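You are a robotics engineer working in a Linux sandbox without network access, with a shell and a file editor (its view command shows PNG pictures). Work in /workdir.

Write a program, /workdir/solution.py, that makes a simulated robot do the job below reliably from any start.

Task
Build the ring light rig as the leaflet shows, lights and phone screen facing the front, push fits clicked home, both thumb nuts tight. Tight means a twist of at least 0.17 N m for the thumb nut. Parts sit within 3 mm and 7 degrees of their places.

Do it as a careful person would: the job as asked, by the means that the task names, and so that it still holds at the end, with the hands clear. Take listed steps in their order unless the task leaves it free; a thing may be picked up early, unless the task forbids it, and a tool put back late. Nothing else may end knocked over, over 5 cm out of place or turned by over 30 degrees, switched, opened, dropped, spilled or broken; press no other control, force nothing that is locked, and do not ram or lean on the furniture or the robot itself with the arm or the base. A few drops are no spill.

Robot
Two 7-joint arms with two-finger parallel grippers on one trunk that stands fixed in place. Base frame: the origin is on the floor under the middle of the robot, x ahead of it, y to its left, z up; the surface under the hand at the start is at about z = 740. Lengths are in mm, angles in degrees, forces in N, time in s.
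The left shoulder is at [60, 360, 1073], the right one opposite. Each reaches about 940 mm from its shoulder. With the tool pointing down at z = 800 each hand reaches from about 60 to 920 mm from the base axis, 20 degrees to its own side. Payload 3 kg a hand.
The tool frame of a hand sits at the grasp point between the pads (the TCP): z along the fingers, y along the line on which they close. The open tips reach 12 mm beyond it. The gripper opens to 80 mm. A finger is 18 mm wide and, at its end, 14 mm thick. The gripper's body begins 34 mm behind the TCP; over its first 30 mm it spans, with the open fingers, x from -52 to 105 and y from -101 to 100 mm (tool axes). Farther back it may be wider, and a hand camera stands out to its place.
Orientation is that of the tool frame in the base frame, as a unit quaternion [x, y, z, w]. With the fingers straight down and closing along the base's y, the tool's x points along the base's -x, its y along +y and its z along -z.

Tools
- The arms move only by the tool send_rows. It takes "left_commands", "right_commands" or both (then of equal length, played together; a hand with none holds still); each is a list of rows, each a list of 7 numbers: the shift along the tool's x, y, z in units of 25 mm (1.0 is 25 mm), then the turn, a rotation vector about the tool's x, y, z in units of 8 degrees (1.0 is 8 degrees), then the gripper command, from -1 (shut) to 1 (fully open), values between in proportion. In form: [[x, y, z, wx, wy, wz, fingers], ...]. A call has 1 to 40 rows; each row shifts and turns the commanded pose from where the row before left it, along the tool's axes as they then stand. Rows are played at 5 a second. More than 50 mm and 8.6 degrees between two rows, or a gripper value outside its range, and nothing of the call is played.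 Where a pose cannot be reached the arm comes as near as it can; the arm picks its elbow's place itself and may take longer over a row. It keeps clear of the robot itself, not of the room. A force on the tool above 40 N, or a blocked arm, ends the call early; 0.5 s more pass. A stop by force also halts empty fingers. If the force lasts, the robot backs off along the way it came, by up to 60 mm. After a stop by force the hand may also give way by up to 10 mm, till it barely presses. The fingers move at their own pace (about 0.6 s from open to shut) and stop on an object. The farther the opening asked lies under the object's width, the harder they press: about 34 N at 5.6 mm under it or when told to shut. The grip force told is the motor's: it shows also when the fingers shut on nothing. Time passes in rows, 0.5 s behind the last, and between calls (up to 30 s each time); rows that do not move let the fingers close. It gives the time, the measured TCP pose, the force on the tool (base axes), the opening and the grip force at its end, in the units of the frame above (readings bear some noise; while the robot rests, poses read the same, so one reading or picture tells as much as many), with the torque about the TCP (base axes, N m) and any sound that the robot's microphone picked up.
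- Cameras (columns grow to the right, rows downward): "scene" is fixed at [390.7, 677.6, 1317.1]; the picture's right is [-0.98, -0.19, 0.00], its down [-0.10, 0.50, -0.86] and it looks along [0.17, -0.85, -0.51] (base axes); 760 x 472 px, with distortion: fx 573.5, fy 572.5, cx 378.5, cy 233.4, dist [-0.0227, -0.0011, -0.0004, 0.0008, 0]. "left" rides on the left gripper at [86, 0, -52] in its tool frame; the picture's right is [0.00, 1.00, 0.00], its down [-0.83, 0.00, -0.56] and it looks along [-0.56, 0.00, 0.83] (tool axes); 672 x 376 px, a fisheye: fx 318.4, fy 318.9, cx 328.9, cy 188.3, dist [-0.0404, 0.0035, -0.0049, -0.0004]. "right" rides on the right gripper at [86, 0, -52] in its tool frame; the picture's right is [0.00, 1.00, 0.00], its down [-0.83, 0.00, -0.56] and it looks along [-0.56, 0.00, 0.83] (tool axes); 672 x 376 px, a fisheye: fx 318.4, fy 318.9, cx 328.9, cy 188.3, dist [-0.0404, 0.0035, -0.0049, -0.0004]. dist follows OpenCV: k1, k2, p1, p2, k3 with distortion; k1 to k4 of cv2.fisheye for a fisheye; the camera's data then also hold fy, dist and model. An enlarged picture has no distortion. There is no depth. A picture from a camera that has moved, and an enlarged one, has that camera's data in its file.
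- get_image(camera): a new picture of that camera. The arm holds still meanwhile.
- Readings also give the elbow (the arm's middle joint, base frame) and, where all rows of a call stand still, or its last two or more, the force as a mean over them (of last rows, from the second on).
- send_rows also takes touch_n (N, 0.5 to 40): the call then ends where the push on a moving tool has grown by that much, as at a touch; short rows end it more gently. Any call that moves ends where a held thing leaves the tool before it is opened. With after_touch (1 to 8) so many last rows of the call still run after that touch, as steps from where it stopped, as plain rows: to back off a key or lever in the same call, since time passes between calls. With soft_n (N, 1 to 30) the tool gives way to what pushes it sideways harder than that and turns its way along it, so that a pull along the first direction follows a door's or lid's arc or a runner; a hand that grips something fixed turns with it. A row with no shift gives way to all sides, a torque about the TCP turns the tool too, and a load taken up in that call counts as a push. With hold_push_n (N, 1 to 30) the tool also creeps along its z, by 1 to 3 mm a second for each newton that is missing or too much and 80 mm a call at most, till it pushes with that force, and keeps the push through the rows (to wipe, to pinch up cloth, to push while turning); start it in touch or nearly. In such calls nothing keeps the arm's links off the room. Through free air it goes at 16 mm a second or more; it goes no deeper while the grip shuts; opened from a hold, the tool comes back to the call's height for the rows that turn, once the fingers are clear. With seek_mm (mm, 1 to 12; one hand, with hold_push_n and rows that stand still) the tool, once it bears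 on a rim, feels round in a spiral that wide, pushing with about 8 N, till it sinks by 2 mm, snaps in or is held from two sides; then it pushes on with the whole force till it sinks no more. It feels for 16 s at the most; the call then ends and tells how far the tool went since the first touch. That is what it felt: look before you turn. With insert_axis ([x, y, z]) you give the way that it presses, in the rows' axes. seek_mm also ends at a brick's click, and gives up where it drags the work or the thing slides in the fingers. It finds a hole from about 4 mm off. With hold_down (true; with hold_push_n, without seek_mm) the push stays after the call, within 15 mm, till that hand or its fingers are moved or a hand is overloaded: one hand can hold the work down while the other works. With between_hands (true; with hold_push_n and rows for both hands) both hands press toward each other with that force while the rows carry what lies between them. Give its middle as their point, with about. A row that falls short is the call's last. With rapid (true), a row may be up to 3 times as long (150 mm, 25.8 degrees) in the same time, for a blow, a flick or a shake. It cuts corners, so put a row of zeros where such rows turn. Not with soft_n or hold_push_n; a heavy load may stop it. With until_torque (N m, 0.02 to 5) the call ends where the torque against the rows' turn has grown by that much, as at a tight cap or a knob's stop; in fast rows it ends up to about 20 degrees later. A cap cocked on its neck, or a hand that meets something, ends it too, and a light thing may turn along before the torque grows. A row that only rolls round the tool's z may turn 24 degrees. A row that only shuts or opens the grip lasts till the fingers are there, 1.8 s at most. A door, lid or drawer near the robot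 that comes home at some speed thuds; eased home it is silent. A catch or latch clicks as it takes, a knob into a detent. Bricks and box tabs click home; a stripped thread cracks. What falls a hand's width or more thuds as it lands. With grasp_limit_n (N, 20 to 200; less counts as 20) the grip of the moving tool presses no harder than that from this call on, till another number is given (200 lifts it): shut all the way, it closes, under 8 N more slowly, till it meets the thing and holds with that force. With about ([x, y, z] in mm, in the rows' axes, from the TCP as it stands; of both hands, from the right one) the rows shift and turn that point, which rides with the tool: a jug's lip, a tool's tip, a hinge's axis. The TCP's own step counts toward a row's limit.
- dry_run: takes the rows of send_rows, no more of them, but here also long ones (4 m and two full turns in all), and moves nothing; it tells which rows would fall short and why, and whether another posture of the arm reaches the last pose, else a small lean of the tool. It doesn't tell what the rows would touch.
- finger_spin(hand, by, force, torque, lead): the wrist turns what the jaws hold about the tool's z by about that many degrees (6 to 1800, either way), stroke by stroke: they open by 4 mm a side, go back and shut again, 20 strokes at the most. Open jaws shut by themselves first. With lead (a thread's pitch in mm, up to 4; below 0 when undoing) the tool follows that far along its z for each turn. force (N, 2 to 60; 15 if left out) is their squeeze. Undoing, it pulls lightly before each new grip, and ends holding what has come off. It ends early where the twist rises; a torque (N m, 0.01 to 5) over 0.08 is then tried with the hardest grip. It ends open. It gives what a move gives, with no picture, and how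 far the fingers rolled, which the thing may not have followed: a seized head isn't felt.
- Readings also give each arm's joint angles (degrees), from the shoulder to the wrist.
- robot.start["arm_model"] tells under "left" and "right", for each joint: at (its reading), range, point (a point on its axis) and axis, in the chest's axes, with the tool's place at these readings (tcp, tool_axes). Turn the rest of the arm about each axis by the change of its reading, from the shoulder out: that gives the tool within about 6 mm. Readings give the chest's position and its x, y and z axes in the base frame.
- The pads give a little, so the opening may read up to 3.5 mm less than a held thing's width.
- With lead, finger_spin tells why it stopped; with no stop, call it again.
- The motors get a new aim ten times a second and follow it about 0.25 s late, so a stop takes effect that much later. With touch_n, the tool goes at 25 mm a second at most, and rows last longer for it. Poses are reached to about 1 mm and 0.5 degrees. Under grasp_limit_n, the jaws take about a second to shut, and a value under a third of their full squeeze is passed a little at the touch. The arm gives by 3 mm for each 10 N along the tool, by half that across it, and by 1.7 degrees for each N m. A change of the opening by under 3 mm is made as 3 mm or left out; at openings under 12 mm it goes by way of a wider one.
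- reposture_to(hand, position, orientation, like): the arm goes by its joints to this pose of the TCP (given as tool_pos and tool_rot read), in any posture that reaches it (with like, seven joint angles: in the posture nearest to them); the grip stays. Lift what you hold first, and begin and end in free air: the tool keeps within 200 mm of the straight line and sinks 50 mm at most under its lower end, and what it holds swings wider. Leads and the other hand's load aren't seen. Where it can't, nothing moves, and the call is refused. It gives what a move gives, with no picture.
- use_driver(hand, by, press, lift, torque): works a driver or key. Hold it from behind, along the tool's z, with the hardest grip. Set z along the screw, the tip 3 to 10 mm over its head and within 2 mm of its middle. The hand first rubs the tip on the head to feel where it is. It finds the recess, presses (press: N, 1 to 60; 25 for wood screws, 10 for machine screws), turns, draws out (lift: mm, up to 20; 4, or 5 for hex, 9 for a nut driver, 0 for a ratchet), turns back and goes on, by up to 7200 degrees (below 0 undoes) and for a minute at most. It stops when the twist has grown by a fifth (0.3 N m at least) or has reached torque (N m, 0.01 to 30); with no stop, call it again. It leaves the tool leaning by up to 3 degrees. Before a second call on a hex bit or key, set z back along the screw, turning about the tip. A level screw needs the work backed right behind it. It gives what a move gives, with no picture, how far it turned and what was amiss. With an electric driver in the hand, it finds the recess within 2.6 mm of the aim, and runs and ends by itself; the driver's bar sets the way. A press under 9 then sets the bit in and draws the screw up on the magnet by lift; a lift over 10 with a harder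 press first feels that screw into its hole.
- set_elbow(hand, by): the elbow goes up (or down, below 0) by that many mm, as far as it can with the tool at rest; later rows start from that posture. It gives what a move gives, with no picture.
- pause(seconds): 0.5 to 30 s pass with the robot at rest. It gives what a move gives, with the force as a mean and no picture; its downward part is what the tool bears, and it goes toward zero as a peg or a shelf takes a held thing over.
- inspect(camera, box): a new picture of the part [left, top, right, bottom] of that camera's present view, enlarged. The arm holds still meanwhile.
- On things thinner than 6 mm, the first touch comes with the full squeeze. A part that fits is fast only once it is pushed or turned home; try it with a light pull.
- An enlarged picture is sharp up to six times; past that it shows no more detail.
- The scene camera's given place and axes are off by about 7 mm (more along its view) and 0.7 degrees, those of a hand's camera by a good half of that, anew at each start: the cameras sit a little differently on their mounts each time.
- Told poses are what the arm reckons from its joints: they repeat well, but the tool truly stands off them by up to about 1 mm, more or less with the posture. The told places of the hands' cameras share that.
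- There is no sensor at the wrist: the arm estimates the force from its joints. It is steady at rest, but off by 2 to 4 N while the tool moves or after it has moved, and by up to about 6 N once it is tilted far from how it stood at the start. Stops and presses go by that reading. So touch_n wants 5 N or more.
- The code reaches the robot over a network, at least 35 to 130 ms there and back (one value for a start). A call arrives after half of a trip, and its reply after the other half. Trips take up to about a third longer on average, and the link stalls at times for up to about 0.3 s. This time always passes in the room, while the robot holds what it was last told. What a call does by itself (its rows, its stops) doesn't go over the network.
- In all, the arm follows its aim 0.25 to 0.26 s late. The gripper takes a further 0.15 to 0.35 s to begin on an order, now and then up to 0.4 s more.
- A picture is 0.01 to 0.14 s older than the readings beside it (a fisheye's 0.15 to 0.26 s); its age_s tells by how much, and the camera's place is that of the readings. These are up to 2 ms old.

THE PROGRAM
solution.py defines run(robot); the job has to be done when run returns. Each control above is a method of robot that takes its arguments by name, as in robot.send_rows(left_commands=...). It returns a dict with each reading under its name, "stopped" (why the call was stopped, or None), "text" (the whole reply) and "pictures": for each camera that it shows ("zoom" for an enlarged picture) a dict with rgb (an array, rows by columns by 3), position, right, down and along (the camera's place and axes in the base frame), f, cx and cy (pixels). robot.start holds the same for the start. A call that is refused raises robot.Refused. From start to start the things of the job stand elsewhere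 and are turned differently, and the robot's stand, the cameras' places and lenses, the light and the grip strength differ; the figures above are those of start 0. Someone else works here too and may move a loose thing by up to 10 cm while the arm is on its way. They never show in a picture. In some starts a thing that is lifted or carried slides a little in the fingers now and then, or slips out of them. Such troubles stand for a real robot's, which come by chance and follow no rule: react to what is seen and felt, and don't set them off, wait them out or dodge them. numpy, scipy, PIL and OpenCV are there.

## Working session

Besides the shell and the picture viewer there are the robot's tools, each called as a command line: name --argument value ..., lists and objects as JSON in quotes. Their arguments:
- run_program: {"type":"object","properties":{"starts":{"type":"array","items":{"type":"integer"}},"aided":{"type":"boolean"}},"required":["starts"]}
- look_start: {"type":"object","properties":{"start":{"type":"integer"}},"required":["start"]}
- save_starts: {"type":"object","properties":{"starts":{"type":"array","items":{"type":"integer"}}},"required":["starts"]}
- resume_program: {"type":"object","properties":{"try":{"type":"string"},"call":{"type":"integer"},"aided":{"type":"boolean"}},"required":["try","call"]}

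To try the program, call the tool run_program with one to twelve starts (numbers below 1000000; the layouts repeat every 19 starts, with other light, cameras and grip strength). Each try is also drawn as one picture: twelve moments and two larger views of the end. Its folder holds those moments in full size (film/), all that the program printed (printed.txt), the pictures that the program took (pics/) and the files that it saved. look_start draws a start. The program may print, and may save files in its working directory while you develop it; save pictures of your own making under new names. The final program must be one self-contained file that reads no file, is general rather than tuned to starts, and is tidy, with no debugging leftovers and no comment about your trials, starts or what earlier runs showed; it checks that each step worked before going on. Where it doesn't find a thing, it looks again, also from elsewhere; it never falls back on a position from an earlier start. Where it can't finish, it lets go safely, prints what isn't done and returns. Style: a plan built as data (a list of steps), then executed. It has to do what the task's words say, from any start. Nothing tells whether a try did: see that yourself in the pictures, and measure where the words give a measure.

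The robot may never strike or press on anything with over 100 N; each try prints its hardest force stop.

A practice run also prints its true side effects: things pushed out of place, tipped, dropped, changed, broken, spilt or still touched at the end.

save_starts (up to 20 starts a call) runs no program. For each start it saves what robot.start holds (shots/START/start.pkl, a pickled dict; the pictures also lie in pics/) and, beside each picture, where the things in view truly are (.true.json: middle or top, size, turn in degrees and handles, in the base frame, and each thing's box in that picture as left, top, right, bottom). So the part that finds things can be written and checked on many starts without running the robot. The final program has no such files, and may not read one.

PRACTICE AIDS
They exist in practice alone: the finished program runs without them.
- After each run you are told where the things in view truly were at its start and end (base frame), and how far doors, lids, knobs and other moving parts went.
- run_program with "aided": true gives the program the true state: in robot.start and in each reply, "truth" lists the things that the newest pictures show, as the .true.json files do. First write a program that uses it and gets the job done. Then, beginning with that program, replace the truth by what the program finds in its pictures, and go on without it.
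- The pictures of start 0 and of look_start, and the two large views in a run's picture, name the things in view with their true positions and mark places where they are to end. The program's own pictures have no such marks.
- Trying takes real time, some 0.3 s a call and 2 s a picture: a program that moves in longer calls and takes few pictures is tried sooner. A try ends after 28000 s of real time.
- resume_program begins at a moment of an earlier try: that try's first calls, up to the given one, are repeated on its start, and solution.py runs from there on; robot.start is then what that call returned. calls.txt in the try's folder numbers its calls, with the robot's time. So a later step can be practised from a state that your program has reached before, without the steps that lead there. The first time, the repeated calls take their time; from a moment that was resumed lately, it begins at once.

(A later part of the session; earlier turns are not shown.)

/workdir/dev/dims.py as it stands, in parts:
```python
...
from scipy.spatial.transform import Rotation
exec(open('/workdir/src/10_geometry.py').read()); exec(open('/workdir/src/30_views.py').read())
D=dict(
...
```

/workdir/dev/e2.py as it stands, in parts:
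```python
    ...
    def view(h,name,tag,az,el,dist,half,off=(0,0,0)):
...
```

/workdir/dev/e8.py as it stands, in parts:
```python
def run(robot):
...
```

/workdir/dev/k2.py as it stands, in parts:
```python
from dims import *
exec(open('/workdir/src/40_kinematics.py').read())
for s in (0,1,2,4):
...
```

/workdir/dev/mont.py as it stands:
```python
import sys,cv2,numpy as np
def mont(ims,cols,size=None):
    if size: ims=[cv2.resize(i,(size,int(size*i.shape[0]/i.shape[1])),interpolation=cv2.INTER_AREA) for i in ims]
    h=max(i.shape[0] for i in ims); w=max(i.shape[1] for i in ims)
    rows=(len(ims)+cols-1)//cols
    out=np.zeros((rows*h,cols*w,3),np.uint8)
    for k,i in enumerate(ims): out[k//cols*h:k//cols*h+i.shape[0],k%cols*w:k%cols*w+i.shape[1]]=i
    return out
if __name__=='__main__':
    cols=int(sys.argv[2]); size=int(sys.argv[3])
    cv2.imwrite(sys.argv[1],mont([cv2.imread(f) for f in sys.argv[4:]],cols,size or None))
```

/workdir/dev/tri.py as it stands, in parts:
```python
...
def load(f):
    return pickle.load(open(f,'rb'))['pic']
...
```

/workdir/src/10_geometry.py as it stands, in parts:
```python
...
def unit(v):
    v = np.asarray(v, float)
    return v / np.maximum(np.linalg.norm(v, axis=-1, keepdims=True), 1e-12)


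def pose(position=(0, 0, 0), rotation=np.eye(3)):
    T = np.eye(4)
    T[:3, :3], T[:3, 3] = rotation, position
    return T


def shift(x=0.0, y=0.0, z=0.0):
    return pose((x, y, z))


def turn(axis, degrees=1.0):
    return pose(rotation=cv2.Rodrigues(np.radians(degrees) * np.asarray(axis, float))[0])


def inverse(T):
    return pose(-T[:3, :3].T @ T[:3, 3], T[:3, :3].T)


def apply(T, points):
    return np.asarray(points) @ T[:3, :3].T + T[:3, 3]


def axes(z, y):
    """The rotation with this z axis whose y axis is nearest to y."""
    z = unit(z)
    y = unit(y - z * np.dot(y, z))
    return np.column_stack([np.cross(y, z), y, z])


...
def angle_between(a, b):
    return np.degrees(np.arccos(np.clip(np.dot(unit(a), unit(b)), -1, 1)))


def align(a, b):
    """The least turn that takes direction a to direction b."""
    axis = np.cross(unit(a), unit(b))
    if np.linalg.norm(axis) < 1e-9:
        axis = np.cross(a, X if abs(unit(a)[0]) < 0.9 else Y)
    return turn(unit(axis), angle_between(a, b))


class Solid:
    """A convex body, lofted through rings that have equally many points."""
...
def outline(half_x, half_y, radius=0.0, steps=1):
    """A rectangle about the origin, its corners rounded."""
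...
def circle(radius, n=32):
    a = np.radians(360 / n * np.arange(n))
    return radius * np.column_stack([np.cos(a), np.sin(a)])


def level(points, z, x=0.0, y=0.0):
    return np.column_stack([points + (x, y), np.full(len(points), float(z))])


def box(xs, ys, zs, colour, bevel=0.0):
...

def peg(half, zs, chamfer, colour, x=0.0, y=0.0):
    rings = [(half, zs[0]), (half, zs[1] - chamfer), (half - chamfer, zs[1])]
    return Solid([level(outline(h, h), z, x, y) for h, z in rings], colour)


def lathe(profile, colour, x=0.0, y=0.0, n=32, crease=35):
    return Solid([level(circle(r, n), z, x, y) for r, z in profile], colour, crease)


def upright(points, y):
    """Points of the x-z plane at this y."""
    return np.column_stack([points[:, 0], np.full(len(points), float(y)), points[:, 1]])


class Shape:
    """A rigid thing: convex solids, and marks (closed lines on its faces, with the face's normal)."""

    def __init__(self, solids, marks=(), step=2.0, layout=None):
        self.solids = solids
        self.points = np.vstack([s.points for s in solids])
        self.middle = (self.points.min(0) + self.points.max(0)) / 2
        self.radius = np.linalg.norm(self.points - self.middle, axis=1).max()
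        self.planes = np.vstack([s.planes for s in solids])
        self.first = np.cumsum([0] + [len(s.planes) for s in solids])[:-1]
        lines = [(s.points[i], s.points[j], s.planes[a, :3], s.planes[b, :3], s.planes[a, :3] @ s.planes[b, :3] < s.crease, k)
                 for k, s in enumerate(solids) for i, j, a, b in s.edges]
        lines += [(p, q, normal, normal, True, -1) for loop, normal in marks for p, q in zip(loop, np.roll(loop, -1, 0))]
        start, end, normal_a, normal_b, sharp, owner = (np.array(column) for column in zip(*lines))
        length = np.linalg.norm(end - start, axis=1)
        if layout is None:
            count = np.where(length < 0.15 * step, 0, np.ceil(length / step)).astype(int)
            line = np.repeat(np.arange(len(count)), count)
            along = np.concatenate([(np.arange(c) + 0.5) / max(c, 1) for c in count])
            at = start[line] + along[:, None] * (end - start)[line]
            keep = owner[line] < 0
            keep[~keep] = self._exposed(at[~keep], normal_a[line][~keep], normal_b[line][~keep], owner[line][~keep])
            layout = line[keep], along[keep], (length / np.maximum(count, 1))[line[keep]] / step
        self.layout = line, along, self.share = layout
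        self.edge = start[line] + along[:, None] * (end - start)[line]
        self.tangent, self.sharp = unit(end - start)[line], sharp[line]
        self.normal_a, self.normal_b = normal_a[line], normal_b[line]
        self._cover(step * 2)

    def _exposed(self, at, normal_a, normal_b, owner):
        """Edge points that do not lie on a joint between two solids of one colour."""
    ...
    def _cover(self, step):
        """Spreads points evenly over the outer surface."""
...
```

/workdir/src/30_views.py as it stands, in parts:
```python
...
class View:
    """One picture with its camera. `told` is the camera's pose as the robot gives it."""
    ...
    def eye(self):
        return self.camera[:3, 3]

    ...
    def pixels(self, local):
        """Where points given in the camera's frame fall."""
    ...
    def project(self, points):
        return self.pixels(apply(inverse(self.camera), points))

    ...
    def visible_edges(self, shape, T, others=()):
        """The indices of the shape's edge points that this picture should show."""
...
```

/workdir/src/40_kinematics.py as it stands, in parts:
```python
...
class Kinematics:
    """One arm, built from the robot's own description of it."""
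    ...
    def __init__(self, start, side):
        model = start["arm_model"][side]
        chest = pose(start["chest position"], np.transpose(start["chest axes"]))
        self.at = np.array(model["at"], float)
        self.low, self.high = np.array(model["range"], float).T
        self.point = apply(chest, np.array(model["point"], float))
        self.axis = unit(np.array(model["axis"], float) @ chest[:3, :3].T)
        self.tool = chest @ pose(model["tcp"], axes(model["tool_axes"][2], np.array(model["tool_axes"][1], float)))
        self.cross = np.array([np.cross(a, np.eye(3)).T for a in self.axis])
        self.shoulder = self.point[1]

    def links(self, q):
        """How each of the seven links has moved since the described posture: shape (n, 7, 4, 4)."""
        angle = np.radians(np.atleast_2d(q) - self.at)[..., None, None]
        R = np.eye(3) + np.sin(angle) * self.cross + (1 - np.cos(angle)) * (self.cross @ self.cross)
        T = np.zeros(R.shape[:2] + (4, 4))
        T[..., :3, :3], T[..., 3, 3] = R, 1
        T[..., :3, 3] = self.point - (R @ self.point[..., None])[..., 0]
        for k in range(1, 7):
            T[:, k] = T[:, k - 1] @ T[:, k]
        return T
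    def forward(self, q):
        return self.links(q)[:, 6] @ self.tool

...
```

View /workdir/dev/m1.png

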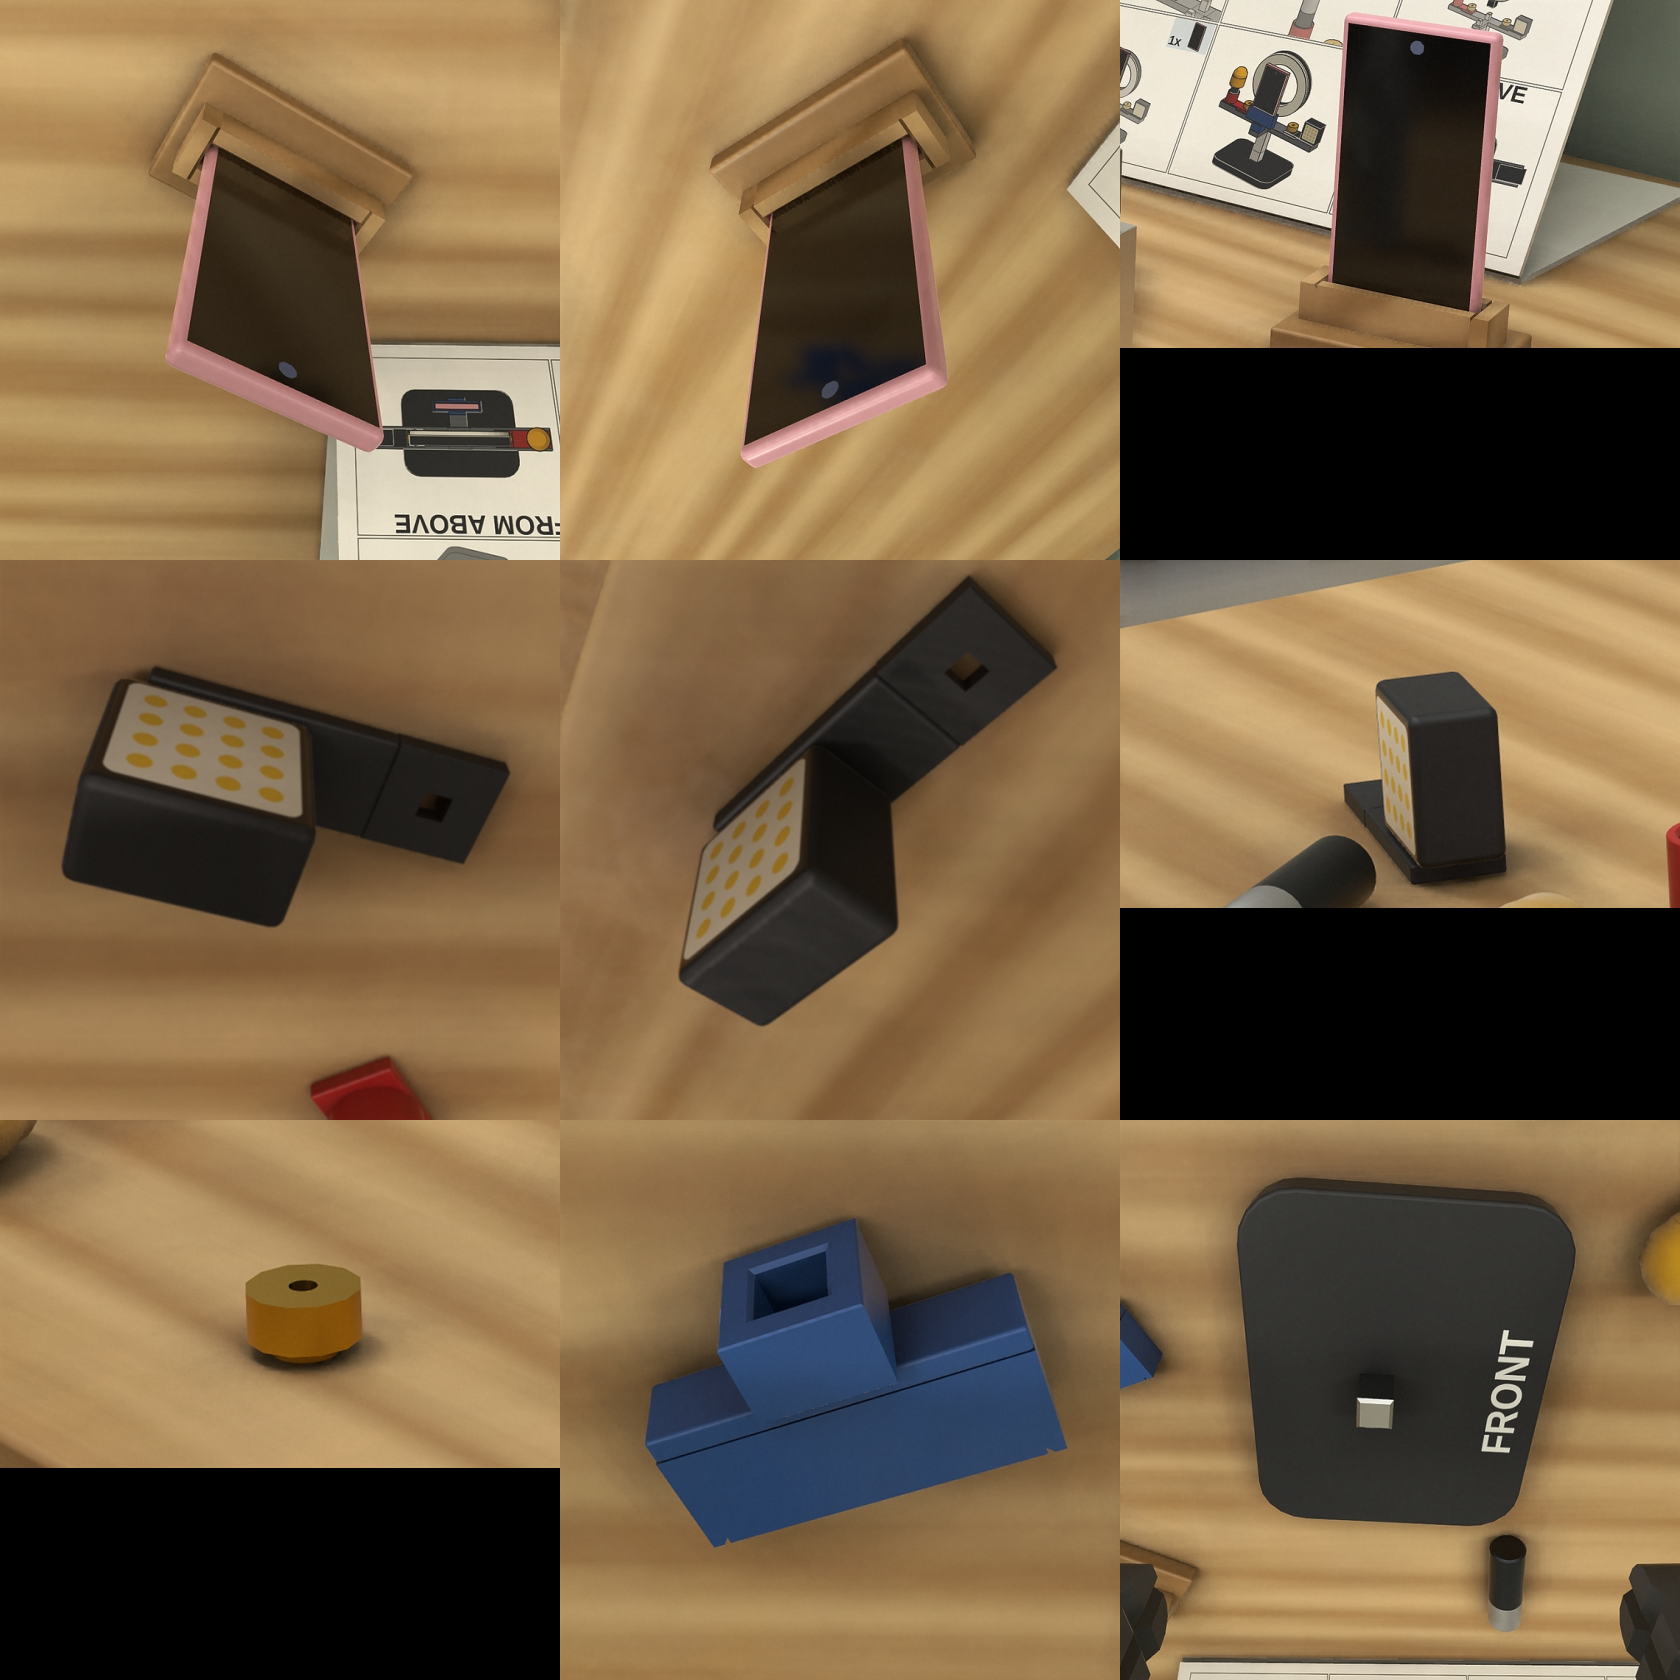

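```bash
cd /workdir && cp src/10_geometry.py dev/geometry_ba.py && cp src/30_views.py dev/views_ba.py && sed -i "s#/workdir/src/10_geometry.py#/workdir/dev/geometry_ba.py#; s#/workdir/src/30_views.py#/workdir/dev/views_ba.py#" dev/dims.py && cat > src/00_header.py <<'EOF'
"""Builds the ring light rig with two arms.

The hand cameras find the parts by colour and measure them by fitting their shapes to the pictures' edges.
Grasps, handovers and ways through the air are planned against everything that was found. PLAN, at the end
of this file, lists the leaflet's steps; run() carries them out, checks each one and repeats it if it failed.
"""

import heapq
import itertools
from collections import namedtuple
from functools import cached_property

import cv2
import numpy as np
from scipy.spatial import ConvexHull
from scipy.spatial.distance import cdist
from scipy.spatial.transform import Rotation

TABLE = 740.0


class Trouble(Exception):
    """Something did not go as planned; the step can be tried again."""


EOF
python3 - <<'EOF'
s=open('src/10_geometry.py').read()
s=s.replace('''    def __init__(self, solids, marks=(), step=2.0, layout=None):''','''    def __init__(self, solids, marks=(), step=2.0):''')
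a=s.index("        if layout is None:"); b=s.index("        self.edge = start[line]")
s=s[:a]+'''        count = np.where(length < 0.15 * step, 0, np.ceil(length / step)).astype(int)
        line = np.repeat(np.arange(len(count)), count)
        along = np.concatenate([(np.arange(c) + 0.5) / max(c, 1) for c in count])
        at = start[line] + along[:, None] * (end - start)[line]
        keep = owner[line] < 0
        keep[~keep] = self._exposed(at[~keep], normal_a[line][~keep], normal_b[line][~keep], owner[line][~keep])
        line = line[keep]
        self.edge, self.share = at[keep], length[line] / count[line] / step
'''+s[s.index("        self.tangent, self.sharp"):]
s=s.replace('''        self.middle = (self.points.min(0) + self.points.max(0)) / 2
''','''        self.low, self.high = self.points.min(0), self.points.max(0)
        self.middle = (self.low + self.high) / 2
''')
s=s.replace("        self._cover(step * 2)\n","        self.spacing = 1.5 * step\n        self._cover(self.spacing)\n")
s=s.replace('''def apply(T, points):
    return np.asarray(points) @ T[:3, :3].T + T[:3, 3]
''','''def apply(T, points):
    """Points moved by a pose, or by each of a stack of poses."""
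    moved = np.asarray(points) @ np.swapaxes(T[..., :3, :3], -1, -2)
    return moved + (T[..., None, :3, 3] if np.ndim(points) > 1 else T[..., :3, 3])
''')
s=s.replace('''def inverse(T):
    return pose(-T[:3, :3].T @ T[:3, 3], T[:3, :3].T)
''','''inverse = np.linalg.inv
''')
open('src/10_geometry.py','w').write(s)
EOF
cat > src/20_parts.py <<'EOF'
# ---------------------------------------------------------------------------------------------
# The parts. Each has its own frame: z up and the front toward -y, as it sits in the finished rig
# ---------------------------------------------------------------------------------------------

Pinch = namedtuple("Pinch", "centre across width cost", defaults=[0.0])
Grasps = namedtuple("Grasps", "poses widths costs")


class Kind:
    """What is known of a kind of thing: its shape, the colour to find it by, into how many equal turns
    about z it is symmetric, and where the fingers may pinch it."""

    def __init__(self, shape, colour, turns=1, pinches=(), hull=None, rests=None):
        self.shape, self.hull, self.colour, self.pinches = shape, hull or shape, colour, pinches
        self.symmetry = np.array([turn(Z, 360 * k / turns) for k in range(turns)])
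        self.round = turns > 4
        self.weight_at = shape.skin.mean(0)
        if rests is not None:
            self.rests = rests

    @cached_property
    def rests(self):
        """The poses in which it can lie still on the plane z = 0."""
        hull, found = ConvexHull(self.shape.points), []
        for plane in hull.equations[np.argsort(-(hull.equations[:, :3] @ self.weight_at + hull.equations[:, 3]))]:
            alike = lambda d: (abs(angle_between(d, Z) - angle_between(plane[:3], Z)) if self.round else
                               min(angle_between(S[:3, :3] @ d, plane[:3]) for S in self.symmetry)) < 12
            T = shift(z=-plane[3]) @ align(plane[:3], -Z)
            points, weight = apply(T, self.shape.points), apply(T, self.weight_at)
            foot = ConvexHull(points[points[:, 2] < 0.6, :2]).equations
            inset = -np.max(foot[:, :2] @ weight[:2] + foot[:, 2])
            if inset > (0 if self.round else 0.1 * weight[2]) and not any(alike(d) for d, _ in found):
                found.append((plane[:3], T))
        return [T for _, T in found]

    @cached_property
    def grasps(self):
        """Tool poses in the thing's frame (but for its symmetry) in which the hand is clear of it."""
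        found = []
        for pinch in self.pinches:
            across = unit(pinch.across)
            first = unit(np.cross(across, np.cross(Z if abs(across[2]) < 0.99 else X, across)))
            for lean, side, back in itertools.product(range(0, 360, 15), (1, -1), (0, 5)):
                T = pose(pinch.centre, axes(turn(across, lean)[:3, :3] @ first, side * across)) @ shift(z=-back)
                found.append((T, pinch.width, pinch.cost + 0.1 * back))
        grasps = Grasps(*map(np.array, zip(*found)))
        centres, radii = hand_balls(grasps.poses, np.minimum(grasps.widths + 8, 80))
        return pick_out(grasps, clearance(centres, radii, [(self.hull, np.eye(4))], 2) > 0.5)

    @cached_property
    def outer_points(self):
        """A few hundred points that stand for it when it is carried."""
        corners = np.unique(np.round(self.hull.points / 3), axis=0, return_index=True)[1]
        return np.vstack([self.hull.points[corners], self.hull.skin[::max(1, len(self.hull.skin) // 250)]])


def pick_out(table, rows):
    """These rows of a tuple of equally long arrays."""
    return type(table)(*(column[rows] for column in table))


def square_mark(half, z, facing):
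    return level(outline(half, half), z), facing * Z


def round_mark(radius, z, facing, x=0.0):
    return level(circle(radius), z, x), facing * Z


def base():
    slab = Solid([level(outline(90 - inset, 70 - inset, 24.5 - inset, 4), z) for inset, z in
                  [(1.5, 0), (0, 1.5), (0, 18.5), (1.5, 20)]], "black", crease=70)
    text = box((-40, 40), (-61, -43), (20, 20.02), "any")
    shape = Shape([slab, peg(8, (20, 42), "steel", y=10), text], step=4)
    return Kind(shape, "black", rests=[np.eye(4)], pinches=[Pinch((0, 10, 34), X, 16), Pinch((0, 10, 34), Y, 16)])


def column():
    shape = Shape([box((-12, 12), (-12, 12), (0, 90), "steel"), peg(7, (90, 124), "steel")], [square_mark(9, 0, -1)])
    return Kind(shape, "steel", turns=4, pinches=[
        Pinch((0, 0, 105), X, 14), Pinch((0, 0, 74), X, 24, 0.2), Pinch((0, 0, 45), X, 24, 0.4)])


def bar():
    solids = [box((-145, 145), (-18, 18), (0, 12), "grey"), box((-14, 14), (-66, -18), (0, 12), "grey"),
              peg(7, (12, 30), "steel", y=-52)]
    solids += [lathe([(2.7, 12), (2.7, 31)], "steel", x=x, n=12) for x in (-70, 70)]
    solids += [box((95 * s, 145 * s), (15 * t, 18 * t), (12, 16), "grey") for s in (-1, 1) for t in (-1, 1)]
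    pinches = [Pinch((s * x, 0, 7), Y, 36, cost) for s in (-1, 1) for x, cost in [(28, 0), (48, 0.5), (110, 3)]]
    return Kind(Shape(solids, [square_mark(7.3, 12, 1), square_mark(7.3, 0, -1)], step=3), "grey",
                pinches=pinches + [Pinch((0, -33, 7), X, 28, 0.6), Pinch((0, 8, 6), Z, 12, 3)])


def holder():
    shape = Shape([box((-75, 14), (-14, 14), (0, 6), "red"), lathe([(15.2, 6), (15.2, 32)], "red", x=-56)],
                  [square_mark(3.55, 6, 1), square_mark(3.55, 0, -1), round_mark(11.6, 32, 1, -56)])
    return Kind(shape, "red", pinches=[
        Pinch((-56, 0, 19), Y, 30), Pinch((-18, 0, 4), Y, 28, 2), Pinch((-14, 0, 3), Z, 6, 1), Pinch((-56, 0, 16), Z, 32, 1)])


def fill_light():
    solids = [box((-14, 74.5), (-14, 14), (0, 6), "black"), box((35.5, 81.5), (-13, 13), (6, 52), "black", 1.6),
              box((37.5, 79.5), (-13.1, -13), (8.5, 49), "any")]
    return Kind(Shape(solids, [square_mark(3.55, 6, 1), square_mark(3.55, 0, -1)]), "black", pinches=[
        Pinch((50, 0, 36), Y, 26), Pinch((68, 0, 36), Y, 26, 0.4), Pinch((58.5, 0, 32), X, 46, 0.8),
        Pinch((56, 0, 26), Z, 52, 1), Pinch((14, 0, 3), Z, 6, 1.5)])


def thumb_nut():
    shape = Shape([lathe([(9, 0), (9, 4)], "yellow", n=12), lathe([(13.3, 4), (13.3, 16)], "yellow")],
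                  [round_mark(3.3, 16, 1), round_mark(3.3, 0, -1)])
    return Kind(shape, "yellow", turns=24, pinches=[Pinch((0, 0, 12), X, 25), Pinch((7, 0, 8), Z, 16, 1)])


def microphone():
    shape = Shape([lathe([(9.7, 0), (10.9, 1.2), (10.9, 46)], "black", crease=60),
                   lathe([(10.9, 46), (10.9, 68), (8.5, 71)], "steel", crease=70)])
    return Kind(shape, "black", turns=24, pinches=[
        Pinch((0, 0, 52), X, 22), Pinch((0, 0, 43), X, 22, 0.1), Pinch((0, 0, 15), X, 22, 0.5)])


def foam():
    shape = Shape([lathe([(18.9, 0), (18.9, 26), (18.2, 34), (15, 40), (10.5, 44), (4, 46)], "yellow", crease=70)],
                  [round_mark(13, 0, -1)])
    return Kind(shape, "yellow", turns=24, pinches=[Pinch((0, 0, 24), X, 37), Pinch((0, 0, 12), X, 37, 0.5)])


def ring_light():
    def band(n, layers):
        spokes = circle(1, n)
        pieces = [np.array([a * 53.2, a * 79.3, b * 79.3, b * 53.2]) + (0, 105.7) for a, b in zip(spokes, np.roll(spokes, 1, 0))]
        return [Solid([upright(piece, y) for y in ys], colour) for piece in pieces for ys, colour in layers]

    stem = box((-12, 12), (-12, 12), (0, 32), "black")
    shape = Shape([stem] + band(32, [((-4, 12), "black"), ((-12, -4), "white")]), [square_mark(8.4, 0, -1)], step=4)
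    pinches = []
    for spoke in circle(1, 12):
        outward = np.array([spoke[0], 0, spoke[1]])
        centre = 66 * outward + (0, 0, 105.7)
        pinches += [Pinch(centre, across, width, abs(centre[0]) / 100 + centre[2] / 300) for across, width in [(outward, 26), (Y, 24)]]
    return Kind(shape, "black", pinches=pinches, hull=Shape([stem] + band(16, [((-12, 12), "black")]), step=4))


def cradle():
    shape = Shape([box((-14, 14), (-14, 14), (0, 20), "blue"), box((-39.5, 39.5), (-9, 9), (20, 54), "blue")],
                  [square_mark(8.4, 0, -1), (level(outline(36.5, 6), 54), Z)])
    return Kind(shape, "blue", turns=2, pinches=[
        Pinch((0, -3, 7), X, 28), Pinch((0, 3, 7), X, 28), Pinch((0, 0, 10), Y, 28, 0.3), Pinch((0, 0, 40), Y, 18),
        Pinch((27, 0, 40), Y, 18, 0.8), Pinch((27, 0, 37), Z, 34, 1)])


def phone():
    solids = [box((-35, 35), (-4.5, 4.5), (0, 142), "pink", 2), box((-32, 32), (-4.6, -4.5), (3.5, 138), "black")]
    kind = Kind(Shape(solids, [(upright(circle(3, 12) + (0, 133), -4.7), -Y)], step=3), "pink", pinches=[
        Pinch((0, 0, 128), Y, 9), Pinch((0, 0, 120), X, 70, 0.5), Pinch((0, 0, 85), X, 70, 0.5), Pinch((0, 0, 14), Y, 9, 1),
        Pinch((22, 0, 85), Y, 9, 1), Pinch((-22, 0, 85), Y, 9, 1)])
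    kind.rests = [shift(z=12), shift(z=4.5) @ turn(X, -90), shift(z=4.5) @ turn(X, 90)]
    return kind


def phone_rest():
    return Kind(Shape([box((-50, 50), (-30, 30), (0, 12), "wood"), box((-44, 44), (-13, 13), (12, 30), "wood")], step=3), "wood")


def leaflet():
    side = np.array([[-96, 0], [96, 0], [96, 5], [60, 265], [55, 265], [-96, 5]])
    wedge = Solid([np.column_stack([np.full(len(side), x), side]) for x in (-210, 210)], "paper")
    return Kind(Shape([wedge], step=10), "white", rests=[np.eye(4)])


EOF
python3 - <<'EOF'
s=open('/workdir/src/10_geometry.py').read()
s=s.replace('''def peg(half, zs, chamfer, colour, x=0.0, y=0.0):
    rings = [(half, zs[0]), (half, zs[1] - chamfer), (half - chamfer, zs[1])]''','''def peg(half, zs, colour, x=0.0, y=0.0):
    rings = [(half, zs[0]), (half, zs[1] - 2), (half - 1.5, zs[1])]''')
open('/workdir/src/10_geometry.py','w').write(s)
EOF
python3 - <<'EOF'
import cv2,sys
sys.path.insert(0,'/workdir/dev')
from mont import mont
ims=[cv2.resize(cv2.imread(f'/workdir/shots/{n}/pics/000_scene.png'),None,fx=1.25,fy=1.25,interpolation=cv2.INTER_CUBIC) for n in (3,5,7,12)]
cv2.imwrite('/workdir/dev/m1.png',mont(ims,2))
EOF
```

```text
(no output)
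```

View /workdir/dev/m1.png

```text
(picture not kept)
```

```bash
cd /workdir && ls src && python3 - <<'EOF'
s=open('src/20_parts.py').read()
s=s.replace("[[-96, 0], [96, 0], [96, 5], [60, 265], [55, 265], [-96, 5]]","[[-96, 0], [96, 0], [44, 263], [40, 265], [-96, 2]]")
open('src/20_parts.py','w').write(s)
s=open('src/40_kinematics.py').read()
if 'def hand_balls' not in s:
    s=s.rstrip('\n')+'''

    def balls(self, q):
        """Balls that cover the arm from its foot to its wrist, for each posture."""
        T = self.links(q)
        centres = (T[:, self.ball_link, :3, :3] @ self.ball_centre[..., None])[..., 0] + T[:, self.ball_link, :3, 3]
        return centres, self.ball_radius


def chain(*rods):
    """Centres and radii of balls strung along rods (one end, other end, radius)."""
    balls = [np.r_[centre, radius] for a, b, radius in rods
             for centre in np.linspace(a, b, 1 + int(np.ceil(np.linalg.norm(np.subtract(a, b)) / max(0.9 * radius, 6))))]
    return np.array(balls)[:, :3], np.array(balls)[:, 3]


FINGER = chain(*[((x, y, 10), (x, y, -8), 2) for x in (-7, 7) for y in (2, 11)],
               ((0, 7, 5), (0, 8, -7), 7), ((0, 13, -16), (0, 17, -30), 10.5))
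PALM = chain(*[((0, -83, z), (0, 83, z), 21) for z in (-55, -87)], *[((x, -95, -41), (x, 95, -41), 7) for x in (-13, 13)],
             *[((-42, y, -52), (-42, y, -68), 12) for y in (-7, 7)],
             ((0, 0, -125), (0, 0, -160), 47), ((0, -65, -131), (0, -65, -131), 33), ((0, 55, -110), (0, 88, -110), 20),
             ((30, 0, -95), (70, 0, -78), 12), ((91, 0, -63), (91, 0, -63), 23))
CAMERA = pose((86, 0, -52), axes((-0.561, 0, 0.828), -np.array([0.828, 0, 0.561])))


def hand_balls(tools, openings):
    """Balls that cover the hand, for each tool pose and opening."""
    tools = np.reshape(tools, (-1, 4, 4))
    finger = FINGER[0] + np.multiply.outer(np.broadcast_to(openings, len(tools)) / 2, Y)[:, None]
    local = np.concatenate([finger, finger * (1, -1, 1), np.broadcast_to(PALM[0], (len(tools), *PALM[0].shape))], 1)
    return apply(tools, local), np.r_[FINGER[1], FINGER[1], PALM[1]]


def joined(*balls):
    return np.concatenate([centres for centres, _ in balls], -2), np.concatenate([radii for _, radii in balls])


def clearance(centres, radii, obstacles, enough):
    """For each set of balls its distance from the nearest of the placed shapes, but no more than enough."""
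    least = np.full(len(centres), float(enough))
    if not len(centres):
        return least
    low, high = (centres - radii[:, None]).min(1) - enough, (centres + radii[:, None]).max(1) + enough
    for shape, T in obstacles:
        corners = apply(T, shape.points)
        sets = np.flatnonzero(np.all((low < corners.max(0)) & (high > corners.min(0)), 1))
        local = apply(inverse(T), centres[sets].reshape(-1, 3)).reshape(len(sets), len(radii), 3)
        outside = np.linalg.norm(np.maximum(np.maximum(shape.low - local, local - shape.high), 0), axis=2)
        row, ball = np.nonzero(outside - radii < enough)
        if len(row):
            distance = shape.distance(local[row, ball])
            distance = np.where(distance > 0, np.maximum(distance, outside[row, ball]), distance)
            np.minimum.at(least, sets[row], distance - radii[ball])
    return least


def ball_gap(centres, radii, other):
    """For each set of balls its distance from one other set."""
    low, high = (other[0] - other[1][:, None]).min(0), (other[0] + other[1][:, None]).max(0)
    outside = np.linalg.norm(np.maximum(np.maximum(low - centres, centres - high), 0), axis=2) - radii
    row, ball = np.nonzero(outside < 60)
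    least = np.full(len(centres), 60.0)
    for part in np.array_split(np.arange(len(row)), 1 + len(row) // 20000):
        gaps = (cdist(centres[row[part], ball[part]], other[0]) - other[1]).min(1) - radii[ball[part]]
        np.minimum.at(least, row[part], gaps)
    return least


'''
    s=s.replace('''        self.shoulder = self.point[1]
''','''        self.shoulder = self.point[1]
        p, a = self.point, self.axis
        rods = [(0, p[0] - 300 * a[0], p[0], 85), (0, p[1] - 60 * a[1], p[1] + 60 * a[1], 70), (1, p[1], p[2], 66),
                (2, p[3] - 55 * a[3], p[3] + 55 * a[3], 66), (3, p[4] - 385 * a[4], p[4] - 200 * a[4], 62),
                (4, p[4] - 200 * a[4], p[4], 52), (4, p[5] - 80 * a[5], p[5] + 25 * a[5], 52),
                (4, p[5] - 85 * a[5], p[5] - 45 * a[5] - 190 * a[4], 45), (5, p[5], p[6] - 107 * a[6], 52),
                (5, p[6] - 140 * a[6], p[6] - 70 * a[6], 48)]
        strings = [chain(rod[1:]) for rod in rods]
        self.ball_centre, self.ball_radius = joined(*strings)
        self.ball_link = np.concatenate([[rod[0]] * len(radii) for rod, (_, radii) in zip(rods, strings)])
''')
    open('src/40_kinematics.py','w').write(s)
EOF
cat > dev/lib.py <<'EOF'
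import glob,pickle,sys,time,json,os
sys.path.insert(0,'/workdir/dev')
from mont import mont
for _f in sorted(glob.glob('/workdir/src/*.py')): exec(compile(open(_f).read(),_f,'exec'))
np.set_printoptions(precision=2,suppress=True,linewidth=170)
TN={'weighted base':'base','cross bar':'bar','microphone holder':'holder','fill light':'fill_light','pink phone':'phone','square column':'column','thumb nut':'thumb_nut','microphone':'microphone','foam windshield':'foam','ring light':'ring_light','phone cradle':'cradle','phone rest':'phone_rest','leaflet':'leaflet'}
def true_pose(t,kind):
    n=TN[t['name']]; R=turn(Z,t['yaw'])
    R={'ring_light':R@turn(X,-90),'cradle':R@turn(X,98),'microphone':R@turn(Z,180)@turn(Y,90),'foam':R@turn(Z,180)@turn(Y,88)}.get(n,R) if t['tilt']>45 else R
    return pose(t['centre'])@R@shift(*-kind.shape.middle)
def overlay(view,items,scale=1,col=(0,255,0)):
    im=cv2.resize(view.rgb[...,::-1],None,fx=scale,fy=scale,interpolation=cv2.INTER_CUBIC).copy()
    for i,(sh,T) in enumerate(items):
        idx=view.visible_edges(sh,T,[(s,t) for j,(s,t) in enumerate(items) if j!=i])
        for u in view.project(apply(T,sh.edge[idx])):
            cv2.circle(im,tuple(((u+0.5)*scale*16-8).astype(int)),12,col,-1,cv2.LINE_AA,4)
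    return im
EOF
cat > dev/t2.py <<'EOF'
from lib import *
st=pickle.load(open('../shots/4/start.pkl','rb'))
ims=[]
for f in('grip0','grip90','armpic'):
    d=pickle.load(open(f'../runs/005_start4/{f}.pkl','rb'))
    print(f,list(d['rd'])[:3], os.path.exists(f'../runs/005_start4/{f}_pose.pkl'))
for n in (3,5,7,12):
    st=pickle.load(open(f'../shots/{n}/start.pkl','rb')); v=View(st['pictures']['scene'])
    im=cv2.resize(v.rgb[...,::-1],None,fx=1.25,fy=1.25)
    for h in('left','right'):
        K=Kinematics(st,h); q=np.array([st[h+'_joint angles']])
        c,r=joined(K.balls(q),hand_balls(K.forward(q),80))
        for ci,ri in zip(c[0],r):
            l=apply(inverse(v.camera),ci)
            if l[2]>100: cv2.circle(im,tuple((v.pixels(l)*1.25).astype(int)),int(1.25*ri*v.focal[0]/l[2]),(0,0,255),1)
    ims.append(im)
print(len(r))
cv2.imwrite('m1.png',mont(ims,2))
for f in (base,column,bar,holder,fill_light,thumb_nut,microphone,foam,ring_light,cradle,phone,phone_rest,leaflet):
    t=time.time(); k=f(); print(f.__name__,len(k.shape.edge),len(k.shape.skin),'rests',[(round(T[2,0],1),round(T[2,1],1),round(T[2,2],1)) for T in np.array(k.rests).tolist() for T in [np.array(T).astype(object)]],len(k.grasps.poses) if k.pinches else 0,len(k.outer_points),round(time.time()-t,2))
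EOF
cd dev && python3 t2.py
```

```text
00_header.py
10_geometry.py
20_parts.py
30_views.py
40_kinematics.py
grip0 ['stopped', 'text', '2.17 times; it has an f, cx and cy of its own'] True
grip90 ['stopped', 'text', '2.17 times; it has an f, cx and cy of its own'] True
armpic ['stopped', 'text', 'taken'] FalseTraceback (most recent call last):
  File "/workdir/dev/t2.py", line 12, in <module>
    c,r=joined(K.balls(q),hand_balls(K.forward(q),80))
        ~~~~~~^^^^^^^^^^^^^^^^^^^^^^^^^^^^^^^^^^^^^^^^
  File "/workdir/src/40_kinematics.py", line 127, in joined
    return np.concatenate([centres for centres, _ in balls], -2), np.concatenate([radii for _, radii in balls])
           ~~~~~~~~~~~~~~^^^^^^^^^^^^^^^^^^^^^^^^^^^^^^^^^^^^^^^
ValueError: all the input array dimensions except for the concatenation axis must match exactly, but along dimension 0, the array at index 0 has size 48 and the array at index 1 has size 1
```

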